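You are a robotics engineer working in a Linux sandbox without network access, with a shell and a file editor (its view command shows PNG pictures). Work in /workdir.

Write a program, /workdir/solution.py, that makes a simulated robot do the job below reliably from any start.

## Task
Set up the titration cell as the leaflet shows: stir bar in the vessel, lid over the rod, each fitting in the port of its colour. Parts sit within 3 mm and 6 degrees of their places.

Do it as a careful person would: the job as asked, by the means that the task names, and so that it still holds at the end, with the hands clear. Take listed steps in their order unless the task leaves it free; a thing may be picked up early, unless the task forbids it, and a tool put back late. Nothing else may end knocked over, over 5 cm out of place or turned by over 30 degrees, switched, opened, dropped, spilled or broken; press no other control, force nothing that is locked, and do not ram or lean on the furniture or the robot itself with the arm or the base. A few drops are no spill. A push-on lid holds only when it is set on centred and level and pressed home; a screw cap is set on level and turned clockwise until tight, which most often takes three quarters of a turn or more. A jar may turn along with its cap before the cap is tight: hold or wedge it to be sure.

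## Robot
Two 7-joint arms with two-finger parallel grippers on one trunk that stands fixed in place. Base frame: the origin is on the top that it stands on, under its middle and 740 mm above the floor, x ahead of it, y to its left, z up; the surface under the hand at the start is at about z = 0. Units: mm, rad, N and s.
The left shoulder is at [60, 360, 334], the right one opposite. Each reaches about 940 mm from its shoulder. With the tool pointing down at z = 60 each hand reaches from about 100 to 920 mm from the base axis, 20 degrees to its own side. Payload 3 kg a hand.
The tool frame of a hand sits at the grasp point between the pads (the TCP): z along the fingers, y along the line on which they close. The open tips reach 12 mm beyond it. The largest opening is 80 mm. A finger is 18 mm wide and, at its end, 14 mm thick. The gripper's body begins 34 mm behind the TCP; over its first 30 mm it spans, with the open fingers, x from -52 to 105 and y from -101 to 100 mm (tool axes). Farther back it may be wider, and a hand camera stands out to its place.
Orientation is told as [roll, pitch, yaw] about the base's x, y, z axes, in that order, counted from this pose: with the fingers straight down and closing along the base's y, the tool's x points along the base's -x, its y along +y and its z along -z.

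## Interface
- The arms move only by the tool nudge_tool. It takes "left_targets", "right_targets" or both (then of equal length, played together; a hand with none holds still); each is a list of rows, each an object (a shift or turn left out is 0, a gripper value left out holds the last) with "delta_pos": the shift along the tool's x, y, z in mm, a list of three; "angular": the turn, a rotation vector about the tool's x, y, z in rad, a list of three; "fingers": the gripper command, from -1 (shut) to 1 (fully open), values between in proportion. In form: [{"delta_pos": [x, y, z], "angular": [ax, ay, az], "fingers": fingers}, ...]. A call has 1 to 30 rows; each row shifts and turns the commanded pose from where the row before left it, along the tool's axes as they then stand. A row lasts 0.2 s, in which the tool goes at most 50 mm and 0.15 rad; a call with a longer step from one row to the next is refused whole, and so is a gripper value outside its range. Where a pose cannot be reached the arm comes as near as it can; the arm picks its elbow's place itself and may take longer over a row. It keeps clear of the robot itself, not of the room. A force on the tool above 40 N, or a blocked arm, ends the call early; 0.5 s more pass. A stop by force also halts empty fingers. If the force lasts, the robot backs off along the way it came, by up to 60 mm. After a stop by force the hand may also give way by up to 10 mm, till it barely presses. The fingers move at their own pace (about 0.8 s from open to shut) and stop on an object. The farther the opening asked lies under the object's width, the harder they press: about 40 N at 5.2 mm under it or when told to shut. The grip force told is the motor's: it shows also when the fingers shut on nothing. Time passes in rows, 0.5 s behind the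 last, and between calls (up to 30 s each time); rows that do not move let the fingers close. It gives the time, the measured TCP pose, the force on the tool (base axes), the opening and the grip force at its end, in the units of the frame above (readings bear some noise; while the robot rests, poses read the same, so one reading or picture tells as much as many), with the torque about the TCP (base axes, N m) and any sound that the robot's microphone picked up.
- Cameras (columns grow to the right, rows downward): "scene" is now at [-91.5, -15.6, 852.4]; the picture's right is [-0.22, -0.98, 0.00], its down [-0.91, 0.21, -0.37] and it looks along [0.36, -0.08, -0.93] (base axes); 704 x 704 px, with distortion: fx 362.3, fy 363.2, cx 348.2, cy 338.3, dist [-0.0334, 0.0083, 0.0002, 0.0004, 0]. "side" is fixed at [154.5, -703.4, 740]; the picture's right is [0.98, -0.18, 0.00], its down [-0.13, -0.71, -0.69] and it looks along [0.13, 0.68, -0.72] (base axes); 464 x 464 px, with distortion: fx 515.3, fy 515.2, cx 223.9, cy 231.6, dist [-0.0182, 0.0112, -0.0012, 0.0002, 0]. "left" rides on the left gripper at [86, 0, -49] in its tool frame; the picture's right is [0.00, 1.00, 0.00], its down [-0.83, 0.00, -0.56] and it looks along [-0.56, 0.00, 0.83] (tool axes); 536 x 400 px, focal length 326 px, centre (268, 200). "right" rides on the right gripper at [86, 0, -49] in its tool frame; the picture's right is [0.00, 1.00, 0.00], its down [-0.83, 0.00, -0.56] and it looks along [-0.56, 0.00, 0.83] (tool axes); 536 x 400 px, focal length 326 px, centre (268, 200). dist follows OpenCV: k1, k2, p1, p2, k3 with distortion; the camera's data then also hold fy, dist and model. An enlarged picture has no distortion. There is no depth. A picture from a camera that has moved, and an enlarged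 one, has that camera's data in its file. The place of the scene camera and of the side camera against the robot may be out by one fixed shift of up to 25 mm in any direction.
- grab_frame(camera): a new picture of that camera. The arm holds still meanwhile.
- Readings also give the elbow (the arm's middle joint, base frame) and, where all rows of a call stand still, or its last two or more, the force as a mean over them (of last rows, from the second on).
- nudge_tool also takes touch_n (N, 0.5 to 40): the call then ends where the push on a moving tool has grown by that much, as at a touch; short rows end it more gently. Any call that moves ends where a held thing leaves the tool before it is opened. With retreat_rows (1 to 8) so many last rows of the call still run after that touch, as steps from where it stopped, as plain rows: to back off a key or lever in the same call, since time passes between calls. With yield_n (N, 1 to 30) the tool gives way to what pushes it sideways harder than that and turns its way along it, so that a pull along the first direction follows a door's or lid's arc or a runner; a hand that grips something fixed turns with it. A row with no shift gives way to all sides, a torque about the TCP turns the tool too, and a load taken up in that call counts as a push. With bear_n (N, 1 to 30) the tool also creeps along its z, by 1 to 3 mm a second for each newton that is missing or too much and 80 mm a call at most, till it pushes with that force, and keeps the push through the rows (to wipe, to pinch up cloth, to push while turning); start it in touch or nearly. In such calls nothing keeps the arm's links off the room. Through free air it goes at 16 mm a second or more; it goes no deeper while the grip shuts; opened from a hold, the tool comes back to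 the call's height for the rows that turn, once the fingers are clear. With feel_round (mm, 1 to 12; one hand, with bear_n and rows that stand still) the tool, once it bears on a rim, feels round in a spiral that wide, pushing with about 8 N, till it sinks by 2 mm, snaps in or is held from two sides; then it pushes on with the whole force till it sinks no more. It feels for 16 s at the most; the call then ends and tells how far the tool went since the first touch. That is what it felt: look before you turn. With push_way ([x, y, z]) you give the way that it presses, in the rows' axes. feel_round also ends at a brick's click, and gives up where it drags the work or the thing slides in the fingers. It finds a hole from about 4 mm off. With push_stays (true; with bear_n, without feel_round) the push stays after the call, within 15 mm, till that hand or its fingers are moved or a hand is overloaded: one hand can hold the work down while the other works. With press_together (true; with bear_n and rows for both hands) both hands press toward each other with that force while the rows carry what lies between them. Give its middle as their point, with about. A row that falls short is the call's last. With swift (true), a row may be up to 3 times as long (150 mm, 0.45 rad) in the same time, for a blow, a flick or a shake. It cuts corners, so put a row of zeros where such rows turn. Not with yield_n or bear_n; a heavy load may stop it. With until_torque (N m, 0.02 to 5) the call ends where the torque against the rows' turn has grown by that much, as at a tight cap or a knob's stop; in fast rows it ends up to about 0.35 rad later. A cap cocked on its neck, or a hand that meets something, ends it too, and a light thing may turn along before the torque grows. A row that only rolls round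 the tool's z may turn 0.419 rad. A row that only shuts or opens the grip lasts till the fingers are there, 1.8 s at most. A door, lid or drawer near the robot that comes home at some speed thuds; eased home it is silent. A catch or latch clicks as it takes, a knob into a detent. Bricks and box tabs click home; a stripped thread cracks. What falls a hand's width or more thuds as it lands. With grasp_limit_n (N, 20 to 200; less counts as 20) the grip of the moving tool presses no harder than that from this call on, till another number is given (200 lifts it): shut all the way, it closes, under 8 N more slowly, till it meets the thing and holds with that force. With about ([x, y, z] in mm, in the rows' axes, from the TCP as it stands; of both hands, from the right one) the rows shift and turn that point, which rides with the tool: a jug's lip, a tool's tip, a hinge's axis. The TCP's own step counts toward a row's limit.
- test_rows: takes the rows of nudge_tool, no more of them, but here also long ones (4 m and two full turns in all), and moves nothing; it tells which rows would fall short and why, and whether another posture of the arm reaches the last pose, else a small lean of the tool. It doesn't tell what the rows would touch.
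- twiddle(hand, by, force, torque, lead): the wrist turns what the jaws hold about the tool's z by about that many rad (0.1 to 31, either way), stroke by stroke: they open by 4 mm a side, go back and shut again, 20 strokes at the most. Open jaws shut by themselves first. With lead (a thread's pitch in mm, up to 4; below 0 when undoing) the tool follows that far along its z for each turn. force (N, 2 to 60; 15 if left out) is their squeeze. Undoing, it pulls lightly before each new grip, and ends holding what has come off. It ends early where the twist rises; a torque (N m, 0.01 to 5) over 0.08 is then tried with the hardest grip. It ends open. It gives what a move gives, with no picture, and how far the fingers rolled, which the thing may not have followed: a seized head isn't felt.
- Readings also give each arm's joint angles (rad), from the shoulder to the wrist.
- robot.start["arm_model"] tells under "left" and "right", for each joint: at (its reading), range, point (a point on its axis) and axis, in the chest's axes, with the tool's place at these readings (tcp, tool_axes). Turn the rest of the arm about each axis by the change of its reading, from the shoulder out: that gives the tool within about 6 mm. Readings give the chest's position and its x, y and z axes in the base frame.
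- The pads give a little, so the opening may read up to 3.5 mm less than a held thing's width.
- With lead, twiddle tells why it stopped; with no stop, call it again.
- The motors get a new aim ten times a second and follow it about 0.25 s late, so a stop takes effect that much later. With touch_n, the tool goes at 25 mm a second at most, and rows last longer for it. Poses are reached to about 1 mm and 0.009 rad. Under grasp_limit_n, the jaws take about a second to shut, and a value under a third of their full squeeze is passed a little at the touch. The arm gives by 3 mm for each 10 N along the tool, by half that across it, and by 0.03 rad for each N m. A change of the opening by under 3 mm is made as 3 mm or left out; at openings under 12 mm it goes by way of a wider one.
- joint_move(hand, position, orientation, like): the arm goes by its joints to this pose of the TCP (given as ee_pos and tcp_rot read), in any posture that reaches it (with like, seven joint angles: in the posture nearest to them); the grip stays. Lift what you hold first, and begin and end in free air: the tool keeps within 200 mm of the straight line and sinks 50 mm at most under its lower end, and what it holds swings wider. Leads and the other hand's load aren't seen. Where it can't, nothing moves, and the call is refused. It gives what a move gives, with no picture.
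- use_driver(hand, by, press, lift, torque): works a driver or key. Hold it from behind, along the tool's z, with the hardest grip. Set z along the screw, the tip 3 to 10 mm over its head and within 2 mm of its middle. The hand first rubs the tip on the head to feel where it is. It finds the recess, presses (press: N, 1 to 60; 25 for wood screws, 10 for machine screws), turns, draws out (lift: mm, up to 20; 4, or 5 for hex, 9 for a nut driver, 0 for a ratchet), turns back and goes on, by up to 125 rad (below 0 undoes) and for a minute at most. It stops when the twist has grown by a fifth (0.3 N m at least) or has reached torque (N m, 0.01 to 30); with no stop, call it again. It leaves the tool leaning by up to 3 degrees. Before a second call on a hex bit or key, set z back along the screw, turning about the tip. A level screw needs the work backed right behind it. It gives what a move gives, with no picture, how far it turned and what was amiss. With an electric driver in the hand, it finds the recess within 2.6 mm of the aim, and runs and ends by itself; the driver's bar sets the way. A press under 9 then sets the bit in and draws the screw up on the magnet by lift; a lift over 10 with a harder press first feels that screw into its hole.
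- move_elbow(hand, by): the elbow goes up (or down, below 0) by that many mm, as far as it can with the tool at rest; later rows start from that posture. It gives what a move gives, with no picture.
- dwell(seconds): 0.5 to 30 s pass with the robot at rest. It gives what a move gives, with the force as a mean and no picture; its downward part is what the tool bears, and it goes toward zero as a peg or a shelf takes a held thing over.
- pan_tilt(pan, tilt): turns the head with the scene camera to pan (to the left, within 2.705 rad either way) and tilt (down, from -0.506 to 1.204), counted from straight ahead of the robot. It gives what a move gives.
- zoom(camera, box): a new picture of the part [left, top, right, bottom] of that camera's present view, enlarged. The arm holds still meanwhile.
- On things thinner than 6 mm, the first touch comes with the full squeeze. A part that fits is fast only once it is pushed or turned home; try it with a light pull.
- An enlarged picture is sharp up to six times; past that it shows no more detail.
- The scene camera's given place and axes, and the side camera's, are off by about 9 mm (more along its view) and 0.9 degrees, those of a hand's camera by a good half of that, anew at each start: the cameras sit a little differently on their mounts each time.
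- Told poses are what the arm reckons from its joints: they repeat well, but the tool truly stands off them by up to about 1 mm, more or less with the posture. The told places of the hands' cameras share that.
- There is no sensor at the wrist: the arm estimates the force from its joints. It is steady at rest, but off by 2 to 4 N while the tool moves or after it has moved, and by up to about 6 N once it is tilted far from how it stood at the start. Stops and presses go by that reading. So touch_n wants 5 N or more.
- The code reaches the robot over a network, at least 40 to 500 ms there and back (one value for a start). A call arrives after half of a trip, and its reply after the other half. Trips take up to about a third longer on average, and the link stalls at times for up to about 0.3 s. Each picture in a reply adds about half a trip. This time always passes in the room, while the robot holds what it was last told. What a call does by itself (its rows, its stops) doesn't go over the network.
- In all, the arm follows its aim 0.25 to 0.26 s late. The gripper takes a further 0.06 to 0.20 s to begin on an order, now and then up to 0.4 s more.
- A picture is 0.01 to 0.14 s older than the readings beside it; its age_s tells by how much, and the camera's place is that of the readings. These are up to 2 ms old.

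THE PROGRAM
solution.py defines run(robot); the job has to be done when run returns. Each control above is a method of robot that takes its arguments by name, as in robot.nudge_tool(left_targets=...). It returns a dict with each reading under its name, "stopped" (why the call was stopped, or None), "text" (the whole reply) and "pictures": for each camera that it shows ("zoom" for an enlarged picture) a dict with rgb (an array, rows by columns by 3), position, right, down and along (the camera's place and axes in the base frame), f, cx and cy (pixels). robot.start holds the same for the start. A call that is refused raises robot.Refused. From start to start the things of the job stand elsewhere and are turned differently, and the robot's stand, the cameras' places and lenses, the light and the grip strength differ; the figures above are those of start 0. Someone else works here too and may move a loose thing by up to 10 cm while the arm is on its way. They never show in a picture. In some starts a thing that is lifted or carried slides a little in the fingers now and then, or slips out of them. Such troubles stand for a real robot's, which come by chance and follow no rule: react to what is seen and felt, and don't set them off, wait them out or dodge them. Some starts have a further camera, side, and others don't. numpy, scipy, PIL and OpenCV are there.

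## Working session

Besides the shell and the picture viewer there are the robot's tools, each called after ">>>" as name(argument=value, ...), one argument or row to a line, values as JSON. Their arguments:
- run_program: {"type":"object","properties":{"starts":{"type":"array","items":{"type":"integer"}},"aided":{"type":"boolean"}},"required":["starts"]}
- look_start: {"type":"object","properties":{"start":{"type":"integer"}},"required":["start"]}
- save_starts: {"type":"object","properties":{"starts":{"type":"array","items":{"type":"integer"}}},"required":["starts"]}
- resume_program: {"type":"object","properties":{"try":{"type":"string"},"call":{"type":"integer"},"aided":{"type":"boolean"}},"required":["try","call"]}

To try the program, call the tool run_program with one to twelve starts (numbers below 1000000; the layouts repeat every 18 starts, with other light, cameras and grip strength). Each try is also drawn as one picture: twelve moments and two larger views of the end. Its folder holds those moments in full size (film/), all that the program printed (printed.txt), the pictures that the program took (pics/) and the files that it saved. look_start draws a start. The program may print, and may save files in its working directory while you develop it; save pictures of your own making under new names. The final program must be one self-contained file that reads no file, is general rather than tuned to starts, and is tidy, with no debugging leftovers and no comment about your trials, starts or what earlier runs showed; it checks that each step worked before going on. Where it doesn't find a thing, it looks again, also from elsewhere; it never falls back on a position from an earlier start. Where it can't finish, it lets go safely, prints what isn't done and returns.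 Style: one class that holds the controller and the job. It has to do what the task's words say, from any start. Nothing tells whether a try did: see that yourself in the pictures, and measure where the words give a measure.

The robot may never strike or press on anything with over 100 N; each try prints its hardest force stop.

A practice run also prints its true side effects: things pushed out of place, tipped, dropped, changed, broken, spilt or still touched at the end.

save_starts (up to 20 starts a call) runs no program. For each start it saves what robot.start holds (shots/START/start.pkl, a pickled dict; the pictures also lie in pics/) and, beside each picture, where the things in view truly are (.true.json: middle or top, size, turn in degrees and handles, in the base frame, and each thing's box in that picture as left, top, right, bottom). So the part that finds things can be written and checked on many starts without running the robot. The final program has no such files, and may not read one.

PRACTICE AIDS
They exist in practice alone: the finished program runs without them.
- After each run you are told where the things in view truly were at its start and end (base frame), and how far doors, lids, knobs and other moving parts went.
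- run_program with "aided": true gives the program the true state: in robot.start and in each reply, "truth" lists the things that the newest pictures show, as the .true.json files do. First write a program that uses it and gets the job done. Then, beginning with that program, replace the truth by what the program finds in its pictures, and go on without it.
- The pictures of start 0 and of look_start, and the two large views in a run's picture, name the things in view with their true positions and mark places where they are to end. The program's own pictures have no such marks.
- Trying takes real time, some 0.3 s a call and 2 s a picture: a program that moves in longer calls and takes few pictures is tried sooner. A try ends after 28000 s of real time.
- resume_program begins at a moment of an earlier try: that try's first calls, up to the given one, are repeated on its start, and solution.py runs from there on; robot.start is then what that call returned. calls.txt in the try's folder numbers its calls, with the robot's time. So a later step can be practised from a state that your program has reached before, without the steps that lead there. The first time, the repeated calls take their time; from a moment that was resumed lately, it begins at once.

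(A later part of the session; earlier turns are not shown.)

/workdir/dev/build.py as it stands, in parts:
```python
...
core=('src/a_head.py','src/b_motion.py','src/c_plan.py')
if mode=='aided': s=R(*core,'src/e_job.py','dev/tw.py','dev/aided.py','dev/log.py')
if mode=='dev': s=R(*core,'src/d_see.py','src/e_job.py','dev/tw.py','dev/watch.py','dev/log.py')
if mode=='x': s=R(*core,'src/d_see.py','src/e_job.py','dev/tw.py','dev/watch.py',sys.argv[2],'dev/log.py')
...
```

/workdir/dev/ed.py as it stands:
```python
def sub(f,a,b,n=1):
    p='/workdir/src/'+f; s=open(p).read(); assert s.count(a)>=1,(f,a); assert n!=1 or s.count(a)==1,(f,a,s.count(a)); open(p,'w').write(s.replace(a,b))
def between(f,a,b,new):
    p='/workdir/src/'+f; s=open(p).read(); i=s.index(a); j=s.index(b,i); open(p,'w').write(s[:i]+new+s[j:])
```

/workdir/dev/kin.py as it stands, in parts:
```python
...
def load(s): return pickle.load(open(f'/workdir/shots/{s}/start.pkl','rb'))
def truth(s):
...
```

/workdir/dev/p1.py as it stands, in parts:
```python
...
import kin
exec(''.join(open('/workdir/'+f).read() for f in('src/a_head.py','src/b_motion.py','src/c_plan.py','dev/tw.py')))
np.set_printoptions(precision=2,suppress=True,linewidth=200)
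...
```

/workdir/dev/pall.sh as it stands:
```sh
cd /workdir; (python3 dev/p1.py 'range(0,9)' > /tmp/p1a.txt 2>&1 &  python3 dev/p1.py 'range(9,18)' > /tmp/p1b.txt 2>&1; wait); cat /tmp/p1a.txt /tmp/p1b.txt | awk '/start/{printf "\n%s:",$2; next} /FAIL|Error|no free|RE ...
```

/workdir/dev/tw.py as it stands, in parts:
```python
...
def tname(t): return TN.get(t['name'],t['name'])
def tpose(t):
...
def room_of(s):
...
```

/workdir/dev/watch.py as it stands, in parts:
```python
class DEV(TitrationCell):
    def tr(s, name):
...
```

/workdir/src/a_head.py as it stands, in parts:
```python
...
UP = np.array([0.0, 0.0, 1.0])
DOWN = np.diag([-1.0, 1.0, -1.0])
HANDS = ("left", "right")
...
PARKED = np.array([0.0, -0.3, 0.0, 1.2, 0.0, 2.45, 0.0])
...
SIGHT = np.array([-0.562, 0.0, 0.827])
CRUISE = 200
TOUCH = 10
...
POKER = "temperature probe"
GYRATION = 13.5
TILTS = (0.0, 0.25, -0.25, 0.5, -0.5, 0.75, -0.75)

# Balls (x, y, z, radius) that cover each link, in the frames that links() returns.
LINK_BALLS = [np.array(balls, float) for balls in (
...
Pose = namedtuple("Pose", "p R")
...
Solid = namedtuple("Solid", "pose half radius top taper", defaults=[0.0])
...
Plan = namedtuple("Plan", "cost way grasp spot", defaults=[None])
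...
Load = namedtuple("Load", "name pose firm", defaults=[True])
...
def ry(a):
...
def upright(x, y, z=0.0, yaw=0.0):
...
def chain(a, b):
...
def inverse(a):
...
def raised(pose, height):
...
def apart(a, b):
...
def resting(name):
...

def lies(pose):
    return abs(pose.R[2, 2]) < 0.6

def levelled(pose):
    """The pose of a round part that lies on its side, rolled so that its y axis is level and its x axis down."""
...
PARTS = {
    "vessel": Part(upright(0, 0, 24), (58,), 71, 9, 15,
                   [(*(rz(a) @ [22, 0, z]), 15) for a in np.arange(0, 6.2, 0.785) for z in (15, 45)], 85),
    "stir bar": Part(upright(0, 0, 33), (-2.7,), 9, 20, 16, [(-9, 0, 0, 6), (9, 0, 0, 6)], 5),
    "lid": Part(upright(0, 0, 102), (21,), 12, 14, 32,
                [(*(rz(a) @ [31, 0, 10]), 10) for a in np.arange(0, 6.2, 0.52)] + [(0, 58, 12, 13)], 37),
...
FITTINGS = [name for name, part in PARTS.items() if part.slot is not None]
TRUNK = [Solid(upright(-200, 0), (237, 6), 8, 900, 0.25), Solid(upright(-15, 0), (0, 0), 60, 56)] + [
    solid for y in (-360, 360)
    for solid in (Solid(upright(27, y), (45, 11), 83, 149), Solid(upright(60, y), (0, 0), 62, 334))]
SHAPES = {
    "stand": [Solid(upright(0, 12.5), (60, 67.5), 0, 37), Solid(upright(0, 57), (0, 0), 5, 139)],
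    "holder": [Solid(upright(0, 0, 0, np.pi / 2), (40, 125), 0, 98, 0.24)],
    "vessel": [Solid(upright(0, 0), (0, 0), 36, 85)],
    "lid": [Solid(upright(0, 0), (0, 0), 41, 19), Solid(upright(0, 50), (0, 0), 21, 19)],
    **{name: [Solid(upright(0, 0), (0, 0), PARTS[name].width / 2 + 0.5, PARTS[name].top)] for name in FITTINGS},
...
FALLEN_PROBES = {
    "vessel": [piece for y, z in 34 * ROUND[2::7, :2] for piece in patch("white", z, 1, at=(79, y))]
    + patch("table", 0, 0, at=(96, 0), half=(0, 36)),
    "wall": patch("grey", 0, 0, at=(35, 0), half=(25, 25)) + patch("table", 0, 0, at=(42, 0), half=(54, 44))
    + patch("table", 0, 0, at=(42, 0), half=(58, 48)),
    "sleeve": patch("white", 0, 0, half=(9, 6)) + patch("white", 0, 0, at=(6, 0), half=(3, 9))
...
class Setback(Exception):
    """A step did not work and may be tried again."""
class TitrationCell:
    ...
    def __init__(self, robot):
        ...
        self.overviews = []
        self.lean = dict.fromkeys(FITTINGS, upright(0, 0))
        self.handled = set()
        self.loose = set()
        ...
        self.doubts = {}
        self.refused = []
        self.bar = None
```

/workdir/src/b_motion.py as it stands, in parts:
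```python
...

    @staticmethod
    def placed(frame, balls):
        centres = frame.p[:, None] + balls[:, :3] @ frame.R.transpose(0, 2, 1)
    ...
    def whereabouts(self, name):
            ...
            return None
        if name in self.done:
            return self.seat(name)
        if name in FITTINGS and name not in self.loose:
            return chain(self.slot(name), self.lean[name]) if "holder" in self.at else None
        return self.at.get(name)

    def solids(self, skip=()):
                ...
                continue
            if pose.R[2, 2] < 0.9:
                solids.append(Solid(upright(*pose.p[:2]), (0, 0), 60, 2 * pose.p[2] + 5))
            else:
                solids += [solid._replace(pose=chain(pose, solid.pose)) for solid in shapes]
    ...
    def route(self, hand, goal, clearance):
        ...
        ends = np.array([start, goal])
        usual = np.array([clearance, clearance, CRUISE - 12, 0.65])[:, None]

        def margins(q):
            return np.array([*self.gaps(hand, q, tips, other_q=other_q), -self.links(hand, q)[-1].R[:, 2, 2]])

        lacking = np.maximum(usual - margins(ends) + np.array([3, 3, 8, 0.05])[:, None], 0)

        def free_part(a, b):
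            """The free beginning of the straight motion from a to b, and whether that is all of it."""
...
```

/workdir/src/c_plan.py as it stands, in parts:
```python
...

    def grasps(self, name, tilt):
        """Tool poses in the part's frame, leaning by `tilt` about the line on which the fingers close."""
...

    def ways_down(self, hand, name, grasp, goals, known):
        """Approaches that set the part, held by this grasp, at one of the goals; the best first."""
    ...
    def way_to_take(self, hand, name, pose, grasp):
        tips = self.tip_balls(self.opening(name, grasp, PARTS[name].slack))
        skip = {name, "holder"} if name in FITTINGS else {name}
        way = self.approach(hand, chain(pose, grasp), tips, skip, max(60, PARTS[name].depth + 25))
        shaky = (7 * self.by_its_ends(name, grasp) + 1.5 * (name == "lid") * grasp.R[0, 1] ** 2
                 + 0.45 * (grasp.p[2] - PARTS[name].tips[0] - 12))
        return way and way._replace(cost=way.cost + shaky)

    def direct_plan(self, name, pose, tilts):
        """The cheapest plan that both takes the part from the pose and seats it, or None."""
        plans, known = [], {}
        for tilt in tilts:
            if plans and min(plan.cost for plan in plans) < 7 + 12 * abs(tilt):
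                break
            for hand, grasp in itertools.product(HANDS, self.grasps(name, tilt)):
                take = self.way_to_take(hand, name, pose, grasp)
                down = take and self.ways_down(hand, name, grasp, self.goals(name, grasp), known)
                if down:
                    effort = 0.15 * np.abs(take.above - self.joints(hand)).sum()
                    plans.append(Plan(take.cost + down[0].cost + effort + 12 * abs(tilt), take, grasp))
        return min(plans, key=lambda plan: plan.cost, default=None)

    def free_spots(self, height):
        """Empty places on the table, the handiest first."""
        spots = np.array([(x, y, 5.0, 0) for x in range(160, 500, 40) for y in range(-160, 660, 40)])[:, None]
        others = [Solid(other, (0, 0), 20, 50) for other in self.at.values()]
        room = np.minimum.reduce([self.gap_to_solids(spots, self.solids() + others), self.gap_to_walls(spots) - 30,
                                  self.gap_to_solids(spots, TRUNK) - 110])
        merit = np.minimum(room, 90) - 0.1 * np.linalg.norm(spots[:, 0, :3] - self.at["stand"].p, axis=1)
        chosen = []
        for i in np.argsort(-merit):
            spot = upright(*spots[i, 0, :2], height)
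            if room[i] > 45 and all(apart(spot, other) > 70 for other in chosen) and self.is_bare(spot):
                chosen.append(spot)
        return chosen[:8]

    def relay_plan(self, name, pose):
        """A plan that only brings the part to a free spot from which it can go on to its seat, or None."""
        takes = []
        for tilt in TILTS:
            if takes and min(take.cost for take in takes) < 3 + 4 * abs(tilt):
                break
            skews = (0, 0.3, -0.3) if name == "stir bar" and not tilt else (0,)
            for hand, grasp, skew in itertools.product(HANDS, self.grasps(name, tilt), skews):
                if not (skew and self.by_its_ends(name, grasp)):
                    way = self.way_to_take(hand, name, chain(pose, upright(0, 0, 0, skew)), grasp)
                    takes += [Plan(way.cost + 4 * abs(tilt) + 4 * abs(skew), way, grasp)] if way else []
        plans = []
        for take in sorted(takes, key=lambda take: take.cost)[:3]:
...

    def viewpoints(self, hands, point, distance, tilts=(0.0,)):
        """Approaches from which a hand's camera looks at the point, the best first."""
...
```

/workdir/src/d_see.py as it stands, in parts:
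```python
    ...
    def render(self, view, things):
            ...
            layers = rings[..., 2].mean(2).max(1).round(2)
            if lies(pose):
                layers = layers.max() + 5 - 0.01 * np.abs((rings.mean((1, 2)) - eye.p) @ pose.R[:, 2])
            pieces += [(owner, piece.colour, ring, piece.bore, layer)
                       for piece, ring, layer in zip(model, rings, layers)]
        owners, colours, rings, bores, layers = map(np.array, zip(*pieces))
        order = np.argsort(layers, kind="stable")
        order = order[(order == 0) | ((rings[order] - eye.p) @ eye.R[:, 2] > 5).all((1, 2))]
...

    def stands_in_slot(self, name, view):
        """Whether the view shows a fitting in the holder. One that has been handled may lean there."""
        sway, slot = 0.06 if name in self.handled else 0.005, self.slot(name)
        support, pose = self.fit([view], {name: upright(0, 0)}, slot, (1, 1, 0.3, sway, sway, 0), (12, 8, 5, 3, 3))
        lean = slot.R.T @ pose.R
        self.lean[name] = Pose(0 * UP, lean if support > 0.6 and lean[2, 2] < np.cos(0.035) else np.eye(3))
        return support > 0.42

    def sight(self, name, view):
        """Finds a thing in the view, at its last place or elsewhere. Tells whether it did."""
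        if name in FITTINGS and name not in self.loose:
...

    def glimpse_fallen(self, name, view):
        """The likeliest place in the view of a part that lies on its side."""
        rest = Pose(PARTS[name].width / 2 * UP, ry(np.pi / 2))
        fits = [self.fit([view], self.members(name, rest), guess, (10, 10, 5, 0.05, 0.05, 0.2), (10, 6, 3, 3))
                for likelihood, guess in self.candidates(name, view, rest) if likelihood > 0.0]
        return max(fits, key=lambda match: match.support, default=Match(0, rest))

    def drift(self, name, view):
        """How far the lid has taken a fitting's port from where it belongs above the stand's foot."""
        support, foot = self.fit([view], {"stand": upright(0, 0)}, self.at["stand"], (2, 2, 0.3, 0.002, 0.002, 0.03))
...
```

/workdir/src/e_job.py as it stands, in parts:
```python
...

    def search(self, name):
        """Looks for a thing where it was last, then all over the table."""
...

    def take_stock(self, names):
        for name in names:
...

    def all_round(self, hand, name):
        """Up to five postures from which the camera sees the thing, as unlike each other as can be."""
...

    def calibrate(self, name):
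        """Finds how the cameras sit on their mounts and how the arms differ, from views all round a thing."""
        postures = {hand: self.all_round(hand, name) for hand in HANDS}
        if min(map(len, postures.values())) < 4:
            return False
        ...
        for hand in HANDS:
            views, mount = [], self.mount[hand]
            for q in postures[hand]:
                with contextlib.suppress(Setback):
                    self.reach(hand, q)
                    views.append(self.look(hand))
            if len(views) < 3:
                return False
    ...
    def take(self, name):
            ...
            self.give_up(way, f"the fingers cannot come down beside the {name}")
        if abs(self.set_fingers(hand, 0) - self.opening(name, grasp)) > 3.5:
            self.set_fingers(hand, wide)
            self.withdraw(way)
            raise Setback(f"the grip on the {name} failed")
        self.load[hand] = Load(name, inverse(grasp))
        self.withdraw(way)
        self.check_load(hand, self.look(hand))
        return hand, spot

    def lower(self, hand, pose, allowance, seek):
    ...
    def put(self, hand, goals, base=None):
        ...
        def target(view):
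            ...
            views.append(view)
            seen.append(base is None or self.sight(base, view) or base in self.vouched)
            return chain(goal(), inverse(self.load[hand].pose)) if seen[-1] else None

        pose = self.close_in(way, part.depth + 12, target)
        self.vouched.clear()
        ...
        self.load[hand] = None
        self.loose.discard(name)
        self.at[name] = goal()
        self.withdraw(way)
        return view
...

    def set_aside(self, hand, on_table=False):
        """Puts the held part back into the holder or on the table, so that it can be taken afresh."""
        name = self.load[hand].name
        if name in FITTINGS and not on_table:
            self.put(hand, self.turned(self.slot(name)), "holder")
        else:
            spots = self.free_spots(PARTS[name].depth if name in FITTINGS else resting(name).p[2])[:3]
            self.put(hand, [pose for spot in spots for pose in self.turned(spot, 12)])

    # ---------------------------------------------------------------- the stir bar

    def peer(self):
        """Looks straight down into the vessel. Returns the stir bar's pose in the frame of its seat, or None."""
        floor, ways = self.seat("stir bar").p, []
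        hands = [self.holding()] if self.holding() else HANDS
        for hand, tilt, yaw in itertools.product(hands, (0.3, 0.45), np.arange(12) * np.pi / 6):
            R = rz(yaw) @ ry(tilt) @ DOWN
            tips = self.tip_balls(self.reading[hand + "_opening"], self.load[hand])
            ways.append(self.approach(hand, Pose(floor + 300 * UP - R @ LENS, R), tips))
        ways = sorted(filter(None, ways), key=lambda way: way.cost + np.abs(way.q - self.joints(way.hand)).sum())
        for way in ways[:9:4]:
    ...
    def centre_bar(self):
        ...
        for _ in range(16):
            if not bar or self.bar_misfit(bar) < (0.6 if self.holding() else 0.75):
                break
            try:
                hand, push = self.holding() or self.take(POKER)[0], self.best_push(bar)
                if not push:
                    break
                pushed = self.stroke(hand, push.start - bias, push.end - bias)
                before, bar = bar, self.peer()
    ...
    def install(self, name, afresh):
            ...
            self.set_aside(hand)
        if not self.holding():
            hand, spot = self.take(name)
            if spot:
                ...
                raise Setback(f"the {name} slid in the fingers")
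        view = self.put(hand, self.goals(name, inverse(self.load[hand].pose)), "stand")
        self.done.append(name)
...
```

```bash
cd /workdir/dev; python3 - <<'E'
from ed import *
sub('a_head.py','''TILTS = (0.0, 0.25, -0.25, 0.5, -0.5, 0.75, -0.75)
''','''TILTS = (0.0, 0.25, -0.25, 0.5, -0.5, 0.75, -0.75)
RIGHTING_TILTS = (0.3, 0.45, 0.6, 0.75)
''')
sub('a_head.py','''def lies(pose):''','''def extent(name):
    """The lowest and the highest point of the vessel or a fitting along its axis."""
    return -PARTS[name].depth * (name in FITTINGS), PARTS[name].top


def fallen(name):
    """The pose of the vessel or a fitting that lies on its side, with its middle over the origin."""
    return Pose(np.array([-np.mean(extent(name)), 0, PARTS[name].width / 2]), ry(np.pi / 2))


def lies(pose):''')
sub('a_head.py','''"stand": [Solid(upright(0, 12.5), (60, 67.5), 0, 37), Solid(upright(0, 57), (0, 0), 5, 139)],''','''"stand": [Solid(upright(0, 12.5), (60, 67.5), 0, 24), Solid(upright(0, 0), (0, 0), 42, 38),
              Solid(upright(0, 57), (0, 0), 5, 139)],''')
sub('b_motion.py','''            if pose.R[2, 2] < 0.9:
                solids.append(Solid(upright(*pose.p[:2]), (0, 0), 60, 2 * pose.p[2] + 5))
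''','''            if lies(pose):
                low, high = pose.p + np.outer(extent(name), pose.R[:, 2])
                middle = upright(*(low + high)[:2] / 2, 0, np.arctan2(*(high - low)[1::-1]))
                radius = PARTS[name].width / 2 + 0.5
                solids.append(Solid(middle, (np.ptp(extent(name)) / 2, radius), 0, max(low[2], high[2]) + radius))
''')
sub('b_motion.py','''        usual = np.array([clearance, clearance, CRUISE - 12, 0.65])[:, None]

        def margins(q):
            return np.array([*self.gaps(hand, q, tips, other_q=other_q), -self.links(hand, q)[-1].R[:, 2, 2]])

''','''
        def margins(q):
            return np.array([*self.gaps(hand, q, tips, other_q=other_q), -self.links(hand, q)[-1].R[:, 2, 2]])

        usual = np.array([clearance, clearance, CRUISE - 12, min(0.65, margins(ends)[3].min() - 0.05)])[:, None]
''')
between('c_plan.py','    def grasps(self','    @staticmethod\n    def by_its_ends','''    def grasps(self, name, pose, tilt):
        """Tool poses in the part's frame, leaning by `tilt` about the line on which the fingers close. Over a part
        that lies on its side the hand leans toward its top, and the fingers end just above the table."""
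        part, cos, sin = PARTS[name], np.cos(tilt), abs(np.sin(tilt))
        if lies(pose):
            tcp = np.array([min(part.width / 2 - 1.2, 8) - 12 * cos - 9 * sin, 0, part.tips[0] + 9 * cos + 12 * sin])
            return self.turned(Pose(tcp, ry(tilt - np.pi / 2) @ DOWN), 2)
        R = ry(tilt) @ DOWN
        return [chain(place, Pose(-8 * R[:, 2], R)) for tips in part.tips
                for place in self.turned(upright(0, 0, tips + 9 * sin + 4 * cos), 4 if name == "stir bar" else 24)]

''')
sub('c_plan.py','''    def ways_down(self''','''    def homes(self, name):
        """The poses in which a part can be set aside: in its slot, or upright on the table."""
        if name in FITTINGS:
            return self.turned(self.slot(name))
        return [pose for spot in self.free_spots(45)[:3] for pose in self.turned(chain(spot, resting(name)), 12)]

    def ways_down(self''')
sub('c_plan.py','''skip = {name, "holder"} if name in FITTINGS else {name}''','''skip = {name, "holder"} if name in FITTINGS and not lies(pose) else {name}''')
between('c_plan.py','    def direct_plan(self','    def viewpoints(self','''    def direct_plan(self, name, pose, tilts):
        """The cheapest plan that takes the part from the pose and seats it, or rights it if it lies. None if none."""
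        plans, known, homes = [], {}, lies(pose) and self.homes(name)
        for tilt in tilts:
            if plans and min(plan.cost for plan in plans) < 7 + 12 * abs(tilt):
                break
            for hand, grasp in itertools.product(HANDS, self.grasps(name, pose, tilt)):
                take = self.way_to_take(hand, name, pose, grasp)
                down = take and self.ways_down(hand, name, grasp, homes or self.goals(name, grasp), known)
                if down:
                    effort = 0.15 * np.abs(take.above - self.joints(hand)).sum()
                    plans.append(Plan(take.cost + down[0].cost + effort + 12 * abs(tilt), take, grasp))
        return min(plans, key=lambda plan: plan.cost, default=None)

    def free_spots(self, radius):
        """Empty places on the table, the handiest first."""
        spots = np.array([(x, y, 5.0, 0) for x in range(160, 500, 40) for y in range(-160, 660, 40)])[:, None]
        others = [Solid(other, (0, 0), 20, 50) for other in self.at.values()]
        room = np.minimum.reduce([self.gap_to_solids(spots, self.solids() + others), self.gap_to_walls(spots) - 30,
                                  self.gap_to_solids(spots, TRUNK) - 110])
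        merit = np.minimum(room, 90) - 0.1 * np.linalg.norm(spots[:, 0, :3] - self.at["stand"].p, axis=1)
        chosen = []
        for i in np.argsort(-merit):
            spot = upright(*spots[i, 0, :2])
            if room[i] > radius and all(apart(spot, other) > 70 for other in chosen) and self.is_bare(spot):
                chosen.append(spot)
        return chosen[:8]

    def relay_plan(self, name, pose):
        """A plan that only brings the part to a free spot from which it can go on, or None."""
        takes = []
        for tilt in (0.0, *RIGHTING_TILTS) if lies(pose) else TILTS:
            if takes and min(take.cost for take in takes) < 3 + 4 * abs(tilt):
                break
            skews = (0, 0.3, -0.3) if name == "stir bar" and not tilt else (0,)
            for hand, grasp, skew in itertools.product(HANDS, self.grasps(name, pose, tilt), skews):
                if not (skew and self.by_its_ends(name, grasp)):
                    way = self.way_to_take(hand, name, chain(pose, upright(0, 0, 0, skew)), grasp)
                    takes += [Plan(way.cost + 4 * abs(tilt) + 4 * abs(skew), way, grasp)] if way else []
        rest, radius, tilts, cheap = (fallen(name), 70, RIGHTING_TILTS, 18) if lies(pose) else (resting(name), 45, TILTS[:1], 8)
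        plans = []
        for take in sorted(takes, key=lambda take: take.cost)[:3]:
            for spot in self.free_spots(radius):
                places = [chain(place, rest) for place in self.turned(spot)]
                for down in self.ways_down(take.way.hand, name, take.grasp, places, {})[:12:3]:
                    place = chain(down.pose, inverse(take.grasp))
                    onward = self.direct_plan(name, place, tilts)
                    if onward and onward.cost < cheap + 5:
                        plans.append(take._replace(cost=take.cost + 8 + onward.cost, spot=place))
                        if onward.cost < cheap or len(plans) > 8:
                            return min(plans, key=lambda plan: plan.cost)
        return min(plans, key=lambda plan: plan.cost, default=None)

    def plan(self, name):
        pose = self.whereabouts(name)
        if lies(pose):
            plans = [self.direct_plan(name, pose, RIGHTING_TILTS) or self.relay_plan(name, pose)]
        else:
            plans = [self.direct_plan(name, pose, TILTS[:{"stir bar": 1, "lid": 3}.get(name, 5)])]
            if name not in FITTINGS and (plans[0] is None or plans[0].cost > 13):
                plans.append(self.relay_plan(name, pose))
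            if not any(plans) and name != "stir bar":
                plans.append(self.direct_plan(name, pose, TILTS))
        if not any(plans):
            raise Setback(f"no arm can take the {name}")
        return min(filter(None, plans), key=lambda plan: plan.cost)

''')
E
cat > ac1.py <<'E'
import sys,time; sys.path.insert(0,'/workdir/dev')
import kin
exec(''.join(open('/workdir/'+f).read() for f in('src/a_head.py','src/b_motion.py','src/c_plan.py','dev/tw.py')))
np.set_printoptions(precision=2,suppress=True,linewidth=200)
class Rb: pass
def mk(s,n):
    r=Rb(); r.start=dict(kin.load(s)); T={**kin.truth(s+18),**kin.truth(s)}; c=TitrationCell(r); c.is_bare=lambda s:True
    c.walls,c.leaflets=room_of(s)
    for t in T.values():
        if tname(t) in('stand','vessel','stir bar','lid','holder'): c.at[tname(t)]=tpose(t)
    if 'holder' not in c.at:
        for t in T.values():
            if tname(t) in FITTINGS: c.at['holder']=chain(tpose(t),upright(-PARTS[tname(t)].slot,0,-tpose(t).p[2]))
    for h in HANDS: c.reading[h+'_joint angles']=PARKED
    for m in PARTS:
        if m==n: break
        c.done.append(m); c.at[m]=c.seat(m)
    c.loose.add(n); c.at.pop(n,None)
    return c
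if __name__=='__main__':
  for s in eval(sys.argv[1]):
    o=[]
    for n in ('stopper','temperature probe','dosing tip','drying tube','electrode'):
        c=mk(s,n); c.at[n]=Pose(np.array([0,-900,7.]),ry(np.pi/2)); w=''
        for goals in (c.homes(n),c.turned(c.seat(n))):
          for lean,roll in ((.3,1),(.45,1),(.6,0),(.75,0)):
            g=c.grasps(n,c.at[n],lean)[roll]
            d=[x.cost for h in HANDS for x in c.ways_down(h,n,g,goals,{})]
            w+='%d'%min(9,min(d)/2) if d else '-'
          w+='/'
        o.append(w[:-1])
    print(s,c.at['holder'].p[:2].round(),*o,flush=True)
E
export OMP_NUM_THREADS=1; python3 ac1.py 'range(9)' > /tmp/a.txt & python3 ac1.py 'range(9,18)' > /tmp/b.txt; wait; cat /tmp/a.txt /tmp/b.txt
```

```text
0 [ 249. -310.] 0000/1100 0000/0000 0000/0000 0000/1111 0000/1110
1 [173.  51.] 0000/1110 0000/0000 0000/0000 0000/3121 0000/---3
2 [ 212. -168.] 0000/0000 0000/1000 0000/0000 0000/1011 0000/--00
3 [175. -57.] 0000/0000 --00/0000 0000/2100 0000/1000 0000/1100
4 [234. 227.] 0000/-210 ----/0000 2200/0000 0000/1000 0000/--22
5 [ 159. -151.] 0000/3210 0000/0000 0000/0000 1111/1000 0000/1121
6 [ 259. -107.] 0000/0000 1100/0000 0000/0000 0000/-221 0000/-200
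7 [ 340. -192.] 0000/0000 ----/0000 0000/0010 0000/1011 0000/1110
8 [ 183. -149.] 0000/0000 0000/0000 0000/0000 7763/2031 0000/---3
9 [165. 149.] 0000/3200 0000/0000 0000/0000 0000/1000 0000/---3
10 [ 185. -130.] 0000/0000 0000/3111 0000/0000 0000/1000 0000/1111
11 [ 342. -160.] 0000/0000 --10/0000 0000/1000 0000/1211 0000/1110
12 [151. -64.] 0000/0000 0000/0000 0000/0000 0000/1000 0000/1100
13 [ 207. -199.] 0000/0000 0000/3110 0000/0010 0000/1011 0000/1111
14 [301. -81.] 0000/4200 2000/0000 0000/1100 0000/1222 0000/1100
15 [234.  16.] 0000/0000 0000/3332 0000/1110 0000/1110 0000/---2
16 [ 268. -133.] 0000/3200 6--3/0000 0000/0000 0000/1110 0000/1111
17 [ 383. -116.] 0000/0000 2021/1110 0000/0000 0000/1000 0000/--33
```

```bash
cd /workdir/dev; python3 - <<'E'
from ed import *
between('c_plan.py','    def direct_plan(self','    def free_spots(self','''    def direct_plan(self, name, pose, tilts, homes=None):
        """The cheapest plan that takes the part from the pose to its seat, or to one of the homes given, or None."""
        plans, known = [], {}
        for tilt in tilts:
            if plans and min(plan.cost for plan in plans) < 7 + 12 * abs(tilt):
                break
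            for hand, grasp in itertools.product(HANDS, self.grasps(name, pose, tilt)):
                take = self.way_to_take(hand, name, pose, grasp)
                down = take and self.ways_down(hand, name, grasp, homes or self.goals(name, grasp), known)
                if down:
                    cost = take.cost + down[0].cost + 0.15 * np.abs(take.above - self.joints(hand)).sum()
                    plans.append(Plan(cost + 12 * abs(tilt), take, grasp, homes and chain(down[0].pose, inverse(grasp))))
        return min(plans, key=lambda plan: plan.cost, default=None)

    def righting_plan(self, name, pose):
        """A plan that sets a fallen part upright to be taken afresh, or else brings it straight to its seat."""
        return (self.direct_plan(name, pose, RIGHTING_TILTS, self.homes(name))
                or self.direct_plan(name, pose, RIGHTING_TILTS))

''')
sub('c_plan.py','''        rest, radius, tilts, cheap = (fallen(name), 70, RIGHTING_TILTS, 18) if lies(pose) else (resting(name), 45, TILTS[:1], 8)
''','''        rest, radius, cheap = (fallen(name), 70, 18) if lies(pose) else (resting(name), 45, 8)
''')
sub('c_plan.py','''onward = self.direct_plan(name, place, tilts)''','''onward = self.righting_plan(name, place) if lies(pose) else self.direct_plan(name, place, TILTS[:1])''')
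sub('c_plan.py','''plans = [self.direct_plan(name, pose, RIGHTING_TILTS) or self.relay_plan(name, pose)]''','''plans = [self.righting_plan(name, pose) or self.relay_plan(name, pose)]''')
E
cat > ac2.py <<'E'
from ac1 import *
rng=np.random.default_rng(1)
for s in eval(sys.argv[1]):
    o=[]
    for n in ('vessel','vessel','sleeve','stopper','temperature probe','dosing tip','drying tube','electrode'):
        c=mk(s,n)
        while 1:
            a=c.at['holder'].p if n!='vessel' else tpose([t for t in kin.truth(s).values() if tname(t)=='vessel'][0]).p
            p=a+rng.uniform(0,1)*(c.at['stand'].p-a)*(n!='vessel')+rng.normal(size=3)*100; pose=chain(upright(*p[:2],0,rng.uniform(0,6.28)),fallen(n))
            b=np.array([[*(pose.p+z*pose.R[:,2]),PARTS[n].width/2] for z in np.linspace(*extent(n),8)])[None]
            if c.gap_to_solids(b,c.solids()+TRUNK)[0]>0 and c.gap_to_walls(b)[0]>0: break
        c.at[n]=pose; t0=time.time(); gap=c.gap_to_solids(b,c.solids([n])+TRUNK)[0]
        try:
            cost,way,g,spot=c.plan(n); h=way.hand; lean=np.pi/2-np.arccos(-g.R[2,2])
            k='R' if spot and lies(spot) else 'H' if spot else 'S'
            r1=c.route(h,way.above,24) or c.route(h,way.above,10); c.reading[h+'_joint angles']=way.above; c.load[h]=Load(n,inverse(g)); c.reading[h+'_opening']=PARTS[n].width
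            d=c.ways_down(h,n,g,[spot] if spot else c.goals(n,g),{})[0]; r2=c.route(h,d.above,24) or c.route(h,d.above,10)
            o.append('%s %s%.2f%s c%.0f %s%s %.0fs'%(n[:3],k,lean,'+-'[int(g.R[2,0]<0)],cost,len(r1)-1 if r1 else 'X',len(r2)-1 if r2 else 'X',time.time()-t0))
        except Setback as e: o.append('%s FAIL(%.0f,%.0f g%.0f) %.0fs'%(n[:3],*p[:2],gap,time.time()-t0))
    print(s,*o,sep=' | ',flush=True)
E
export OMP_NUM_THREADS=1; python3 ac2.py 'range(9)' > /tmp/a.txt 2>&1 & python3 ac2.py 'range(9,18)' > /tmp/b.txt 2>&1; wait; cat /tmp/a.txt /tmp/b.txt
```

```text
0 | ves S0.30- c16 12 1s | ves FAIL(401,-19 g35) 0s | sle FAIL(223,-151 g17) 0s | sto H0.30+ c6 13 0s | tem FAIL(119,-200 g24) 0s | dos FAIL(252,-165 g9) 0s | dry R0.00- c11 12 2s | ele FAIL(394,-299 g33) 0s
1 | ves FAIL(102,175 g6) 0s | ves H0.30+ c12 12 3s | sle H0.45- c14 43 7s | sto H0.30+ c16 X3 37s | tem FAIL(91,80 g3) 0s | dos H0.30- c4 12 1s | dry FAIL(421,205 g13) 0s | ele H0.45- c21 22 5s
2 | ves R0.00- c19 11 1s | ves FAIL(308,-159 g4) 0s | sle FAIL(319,-99 g24) 0s | sto FAIL(126,-195 g6) 0s | tem FAIL(274,-271 g22) 0s | dos H0.30+ c6 12 1s | dry FAIL(141,-88 g11) 0s | ele FAIL(199,87 g26) 0s
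3 | ves H0.30+ c12 12 1s | ves H0.30+ c12 12 1s | sle R0.00+ c12 11 2s | sto FAIL(310,47 g48) 0s | tem FAIL(341,-139 g19) 0s | dos H0.30- c5 12 1s | dry FAIL(348,66 g45) 0s | ele R0.00- c12 11 1s
4 | ves H0.30+ c12 23 4s | ves H0.60- c19 43 10s | sle FAIL(251,74 g12) 0s | sto FAIL(311,283 g2) 0s | tem S0.30+ c7 12 2s | dos FAIL(477,94 g29) 0s | dry H0.60- c12 11 1s | ele R0.00- c14 12 2s
5 | ves H0.30+ c11 12 1s | ves FAIL(571,244 g18) 0s | sle H0.30+ c7 11 1s | sto H0.30+ c7 12 1s | tem FAIL(284,-51 g19) 0s | dos H0.30- c5 12 1s | dry FAIL(488,64 g13) 0s | ele FAIL(257,12 g46) 0s
6 | ves H0.30+ c15 33 5s | ves H0.60- c14 12 1s | sle FAIL(223,53 g14) 0s | sto FAIL(376,-38 g58) 0s | tem R0.00- c18 11 1s | dos FAIL(447,86 g26) 0s | dry FAIL(258,196 g3) 0s | ele H0.30- c9 12 1s
7 | ves R0.00- c38 43 6s | ves H0.30+ c12 12 1s | sle FAIL(189,-142 g63) 0s | sto H0.30- c13 32 7s | tem FAIL(134,148 g53) 0s | dos FAIL(230,-105 g14) 0s | dry FAIL(420,-160 g20) 0s | ele R0.00- c13 12 1s
8 | ves H0.30+ c12 12 1s | ves H0.30+ c14 12 2s | sle FAIL(107,-108 g28) 0s | sto H0.30- c5 11 1s | tem H0.45+ c10 22 5s | dos H0.30- c5 12 1s | dry H0.30- c23 12 0s | ele FAIL(346,-34 g9) 0s
9 | ves H0.30+ c11 12 1s | ves H0.30+ c12 12 1s | sle R0.00- c12 11 1s | sto FAIL(277,221 g11) 0s | tem FAIL(321,269 g28) 0s | dos FAIL(450,302 g3) 0s | dry H0.60- c16 11 0s | ele R0.00- c12 11 2s
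10 | ves H0.30+ c12 12 1s | ves FAIL(446,175 g20) 0s | sle R0.00- c16 11 1s | sto FAIL(276,-157 g8) 0s | tem H0.30- c10 12 1s | dos FAIL(101,-148 g23) 0s | dry FAIL(164,14 g3) 0s | ele FAIL(135,58 g15) 0s
11 | ves H0.30+ c13 12 1s | ves H0.75- c18 12 1s | sle H0.30+ c8 12 1s | sto H0.30- c13 11 0s | tem FAIL(31,-74 g19) 0s | dos H0.30+ c8 12 3s | dry FAIL(233,-194 g48) 0s | ele H0.75- c23 12 1s
12 | ves H0.30+ c11 12 1s | ves R0.00- c23 12 2s | sle FAIL(217,-102 g2) 0s | sto H0.30+ c11 23 7s | tem H0.30- c6 12 1s | dos FAIL(230,-188 g17) 0s | dry H0.30+ c6 12 1s | ele H0.30- c6 12 1s
13 | ves H0.30+ c14 12 2s | ves H0.30+ c15 42 7s | sle R0.00- c13 11 1s | sto FAIL(479,-123 g2) 0s | tem R0.00+ c14 11 1s | dos H0.30- c4 12 1s | dry FAIL(269,-69 g6) 0s | ele H0.30- c5 12 1s
14 | ves H0.30+ c14 12 1s | ves H0.30+ c15 32 5s | sle H0.30- c9 12 1s | sto H0.30- c5 11 1s | tem FAIL(192,79 g1) 0s | dos H0.30- c7 12 1s | dry H0.30- c10 11 1s | ele H0.45- c16 12 2s
15 | ves H0.60- c27 11 1s | ves H0.30+ c11 12 1s | sle H0.30- c6 11 0s | sto H0.30+ c11 22 2s | tem H0.30- c6 12 1s | dos FAIL(396,56 g17) 0s | dry H0.45- c14 11 2s | ele FAIL(305,52 g9) 0s
16 | ves H0.30+ c14 34 5s | ves FAIL(124,-20 g30) 0s | sle H0.30- c13 32 4s | sto H0.30- c6 11 0s | tem FAIL(285,16 g5) 0s | dos FAIL(354,-18 g44) 0s | dry H0.30- c10 12 0s | ele FAIL(156,209 g15) 0s
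17 | ves R0.00- c20 22 5s | ves H0.60- c14 12 2s | sle H0.30- c7 11 0s | sto FAIL(479,-145 g2) 0s | tem H0.30+ c9 12 1s | dos R0.00+ c13 11 2s | dry FAIL(306,54 g19) 0s | ele FAIL(52,168 g25) 0s
```

```bash
cd /workdir/dev; python3 - <<'E'
from ed import *
sub('a_head.py','''        self.lean = dict.fromkeys(FITTINGS, upright(0, 0))
''','''        self.lean = {}
''')
sub('a_head.py','''        self.refused = []
''','''        self.refused = []
        self.missed = []
''')
sub('b_motion.py','chain(self.slot(name), self.lean[name]) if','chain(self.slot(name), self.lean.get(name, upright(0, 0))) if')
between('d_see.py','    def stands_in_slot','    def sight(','''    def stands_in_slot(self, name, view):
        """Whether the view shows a fitting in the holder. One that has been handled may lean there."""
        sway, slot = 0.06 if name in self.handled else 0.005, self.slot(name)
        support, pose = self.fit([view], {name: upright(0, 0)}, slot, (1, 1, 0.3, sway, sway, 0), (12, 8, 5, 3, 3))
        self.lean.pop(name, None)
        if support > 0.6 and pose.R[2, 2] < np.cos(0.035):
            self.lean[name] = Pose(0 * UP, slot.R.T @ pose.R)
        return support > 0.42

''')
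between('d_see.py','    def glimpse_fallen','    def drift(','''    def glimpse_fallen(self, name, view):
        """Where the view seems to show a part lying on its side, or None."""
        rest = fallen(name)._replace(p=fallen(name).p * UP)
        fits = [self.fit([view], self.members(name, rest), guess, (10, 10, 1, 0.01, 0.01, 0.2), (10, 6, 3, 3))
                for likelihood, guess in self.candidates(name, view, rest) if likelihood > 0.45]
        support, pose = max(fits, key=lambda match: match.support, default=(0, None))
        return pose if support > 0.55 else None

''')
sub('c_plan.py','''                 + 0.45 * (grasp.p[2] - PARTS[name].tips[0] - 12))''','''                 + 0.45 * (grasp.p[2] - PARTS[name].tips[0] - 12) + 5 * (name in FITTINGS and blind(grasp)))''')
sub('a_head.py','''def levelled(pose):''','''def blind(tool):
    """Whether the hand's camera looks too flatly to place things by."""
    return tool.R[2] @ SIGHT > -0.3


def levelled(pose):''')
between('e_job.py','    def search(self','    def take_stock','''    def all_round(self, hand, point):
        """Up to five postures from which the camera sees the point, as unlike each other as can be."""
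        near, far = self.viewpoints([hand], point, 220), self.viewpoints([hand], point, 300, (0.3,))
        ways = []
        for pool in (near, far, near, far, near):
            if pool:
                best = np.argmax([min((np.linalg.norm(way.pose.R - other.pose.R) for other in ways), default=0)
                                  - 0.15 * way.cost for way in pool])
                ways.append(pool.pop(best))
        return sorted(ways, key=lambda way: way.q[6])

    def views_from(self, ways):
        views = []
        for way in ways:
            with contextlib.suppress(Setback):
                self.reach(way.hand, way.q)
                views.append(self.look(way.hand))
        return views

    def find_fallen(self, name, view):
        """Whether a part that was handled lies on its side in this view, as close views then bear out. It counts as
        lying flat unless they show clearly that one end rests on something."""
        guess = name in self.handled and name in FALLEN_PROBES and self.glimpse_fallen(name, view)
        if not guess:
            return False
        middle = chain(guess, upright(0, 0, np.mean(extent(name)))).p
        views = [view] + self.views_from(max((self.all_round(hand, middle) for hand in HANDS), key=len))
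        flat, propped = (self.fit(views, self.members(name, guess), guess, slack, (20, 14, 10, 6, 3, 3))
                         for slack in ((10, 10, 0.3, 0.005, 0.005, 0.2), (10, 10, 10, 0.2, 0.2, 0.2)))
        support, pose = propped if propped.support > flat.support + 0.1 else flat
        if support < 0.5 or not lies(pose):
            return False
        self.note(name, pose)
        self.loose.add(name)
        return True

    def search(self, name):
        """Looks for a thing where it was last, then all over the table."""
        last = self.whereabouts(name)
        near = last.p if last else np.array([250.0, 100, 0])
        views = itertools.chain([self.look_at(near, 330)], self.sweep(near))
        if not any(view and (self.sight(name, view) or self.find_fallen(name, view)) for view in views):
            self.missed.append(name)
            raise Setback(f"the {name} is nowhere to be seen")

''')
s=open('/workdir/src/e_job.py').read()
i=s.index('    def all_round(self, hand, name)'); j=s.index('    def calibrate(')
open('/workdir/src/e_job.py','w').write(s[:i]+s[j:])
sub('e_job.py','''        postures = {hand: self.all_round(hand, name) for hand in HANDS}
        if min(map(len, postures.values())) < 4:''','''        ways = {hand: self.all_round(hand, raised(self.at[name], SHAPES[name][0].top - 12).p) for hand in HANDS}
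        if min(map(len, ways.values())) < 4:''')
sub('e_job.py','''            views, mount = [], self.mount[hand]
            for q in postures[hand]:
                with contextlib.suppress(Setback):
                    self.reach(hand, q)
                    views.append(self.look(hand))
''','''            views, mount = self.views_from(ways[hand]), self.mount[hand]
''')
sub('e_job.py','''        if abs(self.set_fingers(hand, 0) - self.opening(name, grasp)) > 3.5:
''','''        self.handled.add(name)
        if abs(self.set_fingers(hand, 0) - self.opening(name, grasp)) > 3.5:
''')
sub('e_job.py','''        self.load[hand] = Load(name, inverse(grasp))
        self.withdraw(way)
''','''        self.load[hand] = Load(name, inverse(grasp))
        if self.lean.pop(name, None):
            self.slide(hand, chain(self.slot(name), grasp), 1, touch_n=TOUCH)
        self.withdraw(way)
''')
sub('e_job.py','''            seen.append(base is None or self.sight(base, view) or base in self.vouched)
            return chain(goal(), inverse(self.load[hand].pose)) if seen[-1] else None

''','''            seen.append(base is None or blind(way.pose) or self.sight(base, view) or base in self.vouched)
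            return chain(goal(), inverse(self.load[hand].pose)) if seen[-1] else None

        if base and blind(way.pose):
            self.search(base)
''')
sub('e_job.py','''        self.loose.discard(name)
        self.at[name] = goal()
''','''        self.loose = self.loose - {name} if base else self.loose | {name}
        self.at[name] = goal()
''')
between('e_job.py','    def set_aside(','    # ---------------------------------------------------------------- the stir bar','''    def set_aside(self, hand, on_table=False):
        """Puts the held part back into the holder or on the table, so that it can be taken afresh."""
        name = self.load[hand].name
        if name in FITTINGS and on_table:
            rest = fallen(name) if abs(self.load[hand].pose.R[2, 2]) < 0.72 else upright(0, 0, PARTS[name].depth)
            self.put(hand, [chain(place, rest) for spot in self.free_spots(70)[:3] for place in self.turned(spot, 12)])
        else:
            self.put(hand, self.homes(name), "holder" if name in FITTINGS else None)

    def fetch(self, name):
        """Takes the part. Returns the hand, or None if the part had to be set down again to be taken afresh."""
        hand, spot = self.take(name)
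        if spot:
            self.put(hand, [spot], "holder" if name in FITTINGS and not lies(spot) else None)
        elif name in FITTINGS and not self.load[hand].firm:
            print(f"{name}: it slid in the fingers")
            self.set_aside(hand)
        return self.holding()

''')
sub('e_job.py','''                hand, push = self.holding() or self.take(POKER)[0], self.best_push(bar)
                if not push:
                    break
''','''                push = self.best_push(bar)
                hand = push and (self.holding() or self.fetch(POKER))
                if not hand:
                    continue
''')
between('e_job.py','''        if not self.holding():
            hand, spot = self.take(name)''','''        view = self.put(hand, self.goals''','''        hand = self.holding() or self.fetch(name)
        if not hand:
            return
''')
sub('e_job.py','''                if name in self.done:
                    break
            else:
                raise Setback(f"giving up on the {name}")
''','''                if name in self.done or self.missed.count(name) > 2:
                    break
            if name not in self.done:
                raise Setback(f"giving up on the {name}")
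''')
E
grep -n "SHAPES\[name\]\[0\].top" ../src/*.py
```

```text
../src/e_job.py:90:        ways = {hand: self.all_round(hand, raised(self.at[name], SHAPES[name][0].top - 12).p) for hand in HANDS}
```

```bash
cd /workdir/dev; python3 - <<'E'
from ed import *
sub('a_head.py','''"stand": [Solid(upright(0, 12.5), (60, 67.5), 0, 24), Solid(upright(0, 0), (0, 0), 42, 38),''','''"stand": [Solid(upright(0, 0), (0, 0), 42, 37), Solid(upright(0, 12.5), (60, 67.5), 0, 24),''')
sub('e_job.py','''            rest = fallen(name) if abs(self.load[hand].pose.R[2, 2]) < 0.72 else upright(0, 0, PARTS[name].depth)
            self.put(hand, [chain(place, rest) for spot in self.free_spots(70)[:3] for place in self.turned(spot, 12)])
''','''            self.put(hand, [chain(place, rest) for spot in self.free_spots(70)[:3] for place in self.turned(spot, 12)
                            for rest in (fallen(name), upright(0, 0, PARTS[name].depth))])
''')
between('e_job.py','''            if not bar or self.bar_misfit(bar) < (0.6''','''                pushed = self.stroke(''','''            push = bar and self.bar_misfit(bar) > (0.6 if self.holding() else 0.75) and self.best_push(bar)
            if not push:
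                break
            try:
                hand = self.holding() or self.fetch(POKER)
                if not hand:
                    continue
''')
E
cat > fall.py <<'E'

import builtins
class DEV(DEV):
    """test rig: lets each part go once in mid-air to practise picking it up"""
    def centre_bar(s): pass
    def fetch(s, name):
        hand = super().fetch(name)
        if hand and name not in s.fell and name not in ('lid', 'stir bar'):
            s.fell.add(name); a = s.aim[hand]; rng = s.rig
            if name == 'vessel':
                p = Pose(a.p * [1, 1, 0] + 135 * UP, a.R @ ry(rng.choice([-.75, .75])))
                s.slide(hand, Pose(a.p, p.R)); s.slide(hand, p, 15, touch_n=8)
            else:
                way = s.ways_down(hand, name, inverse(s.load[hand].pose), s.goals(name, None), {})[0]
                s.travel(HANDS[hand == 'left'], PARKED)
                nodes = s.route(hand, way.above, 24) or s.route(hand, way.above, 10); k = rng.uniform(.25, .75) * (len(nodes) - 1)
                s.travel(hand, nodes[int(k)] + (k % 1) * (nodes[int(k) + 1] - nodes[int(k)]))
            s.set_fingers(hand, 80); s.load[hand] = None
            s.slide(hand, raised(s.aim[hand], 30))
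            raise Setback('LET GO')
        return hand
    def find_fallen(s, name, view):
        r = super().find_fallen(name, view)
        if r:
            t = s.tr(name); p = s.at[name]; mid = chain(p, upright(0, 0, np.mean(extent(name)))).p
            print('found', name, mid.round(), 'pitch %.1f' % np.degrees(np.arcsin(p.R[2, 2])), t and ((mid - t['centre']).round(1), t['tilt']), 'call', len(s.robot.log))
        return r
    def plan(s, name):
        r = super().plan(name)
        if lies(s.whereabouts(name)): print('plan', 'R' if r.spot and lies(r.spot) else 'H' if r.spot else 'S', '%.2f' % (np.pi / 2 - np.arccos(-r.grasp.R[2, 2])), 'blind' * int(blind(r.grasp)), 'c%.0f' % r.cost)
        return r
    def assemble(s):
        s.fell = set(); s.rig = np.random.default_rng(int(abs(s.reading['left_ee_pos'][0]) * 10))
        real = sys.stdout; sys.stdout = open('rig.txt', 'w'); res = []
        try:
            s.survey()
            for name in PARTS:
                fails = 0
                for attempt in range(10):
                    if attempt % 4 == 0: s.refused.clear()
                    try: s.install(name, attempt % 2 == 0)
                    except Setback as e: print(f"{name}: {e}", len(s.robot.log)); fails += 'no arm' in str(e); last = str(e)
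                    if name in s.done or s.missed.count(name) > 0 or fails > 0: break
                if name in s.fell: res.append('%s:%s' % (name[:4], attempt + 1 if name in s.done else last[-14:]))
                if name not in s.done and name in ('vessel', 'lid', 'stir bar'): break
        finally:
            sys.stdout.close(); sys.stdout = real; print(*res)
import sys
E
cd ..; python3 dev/build.py x dev/fall.py; bash dev/pall.sh | head -30
```

```text
1707 lines

0: stir bar l z+0 tilt 0.00 take 8.1 put 0.1  ends 0.2s;
1:
2:
3: stir bar r z+0 tilt 0.00 take 7.1 put 0.0  ends 0.5s;
4: vessel l z+3 tilt 0.50 take 5.7 put 0.0  3.8s;
5: drying tu l z+3 tilt 0.50 take 4.0 put 2.2  5.1s;
6:
7:
8: stir bar r z+3 tilt 0.50 take 4.0 put 2.6  RELAY [ 360. -120. 5.] 1.4s; drying tu l z+3 tilt 0.50 take 2.7 put 3.1  6.6s;
9:
10: stir bar l z+2 tilt 0.25 take 0.9 put 0.0  RELAY [360. 80. 5.] 1.4s; electrode l z+2 tilt 0.25 take 1.6 put 7.3  7.5s;
11: stir bar r z+0 tilt 0.00 take 7.0 put 0.1  ends 0.2s;
12: stir bar l z+0 tilt 0.00 take 0.3 put 2.5  RELAY [280. 120. 5.] 1.6s;
13: stir bar r z+0 tilt 0.00 take 7.3 put 0.0  ends 0.3s;
14: stir bar l z+0 tilt 0.00 take 7.2 put 0.1  RELAY [360. 160. 5.] 13.2s; stir bar r z+0 tilt 0.00 take 7.1 put 4.1  ends 13.9s; electrode r z+3 tilt 0.50 take 1.8 put 6.5  16.4s;
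15:
16: stir bar r z+2 tilt 0.25 take 8.2 put 0.1  RELAY [400. 280. 5.] 21.2s;
17: vessel r z+3 tilt 0.50 take 4.0 put 0.1  6.3s; stir bar r z+3 tilt 0.75 take 8.8 put 0.8  RELAY [ 240. -120. 5.] 3.3s;
```

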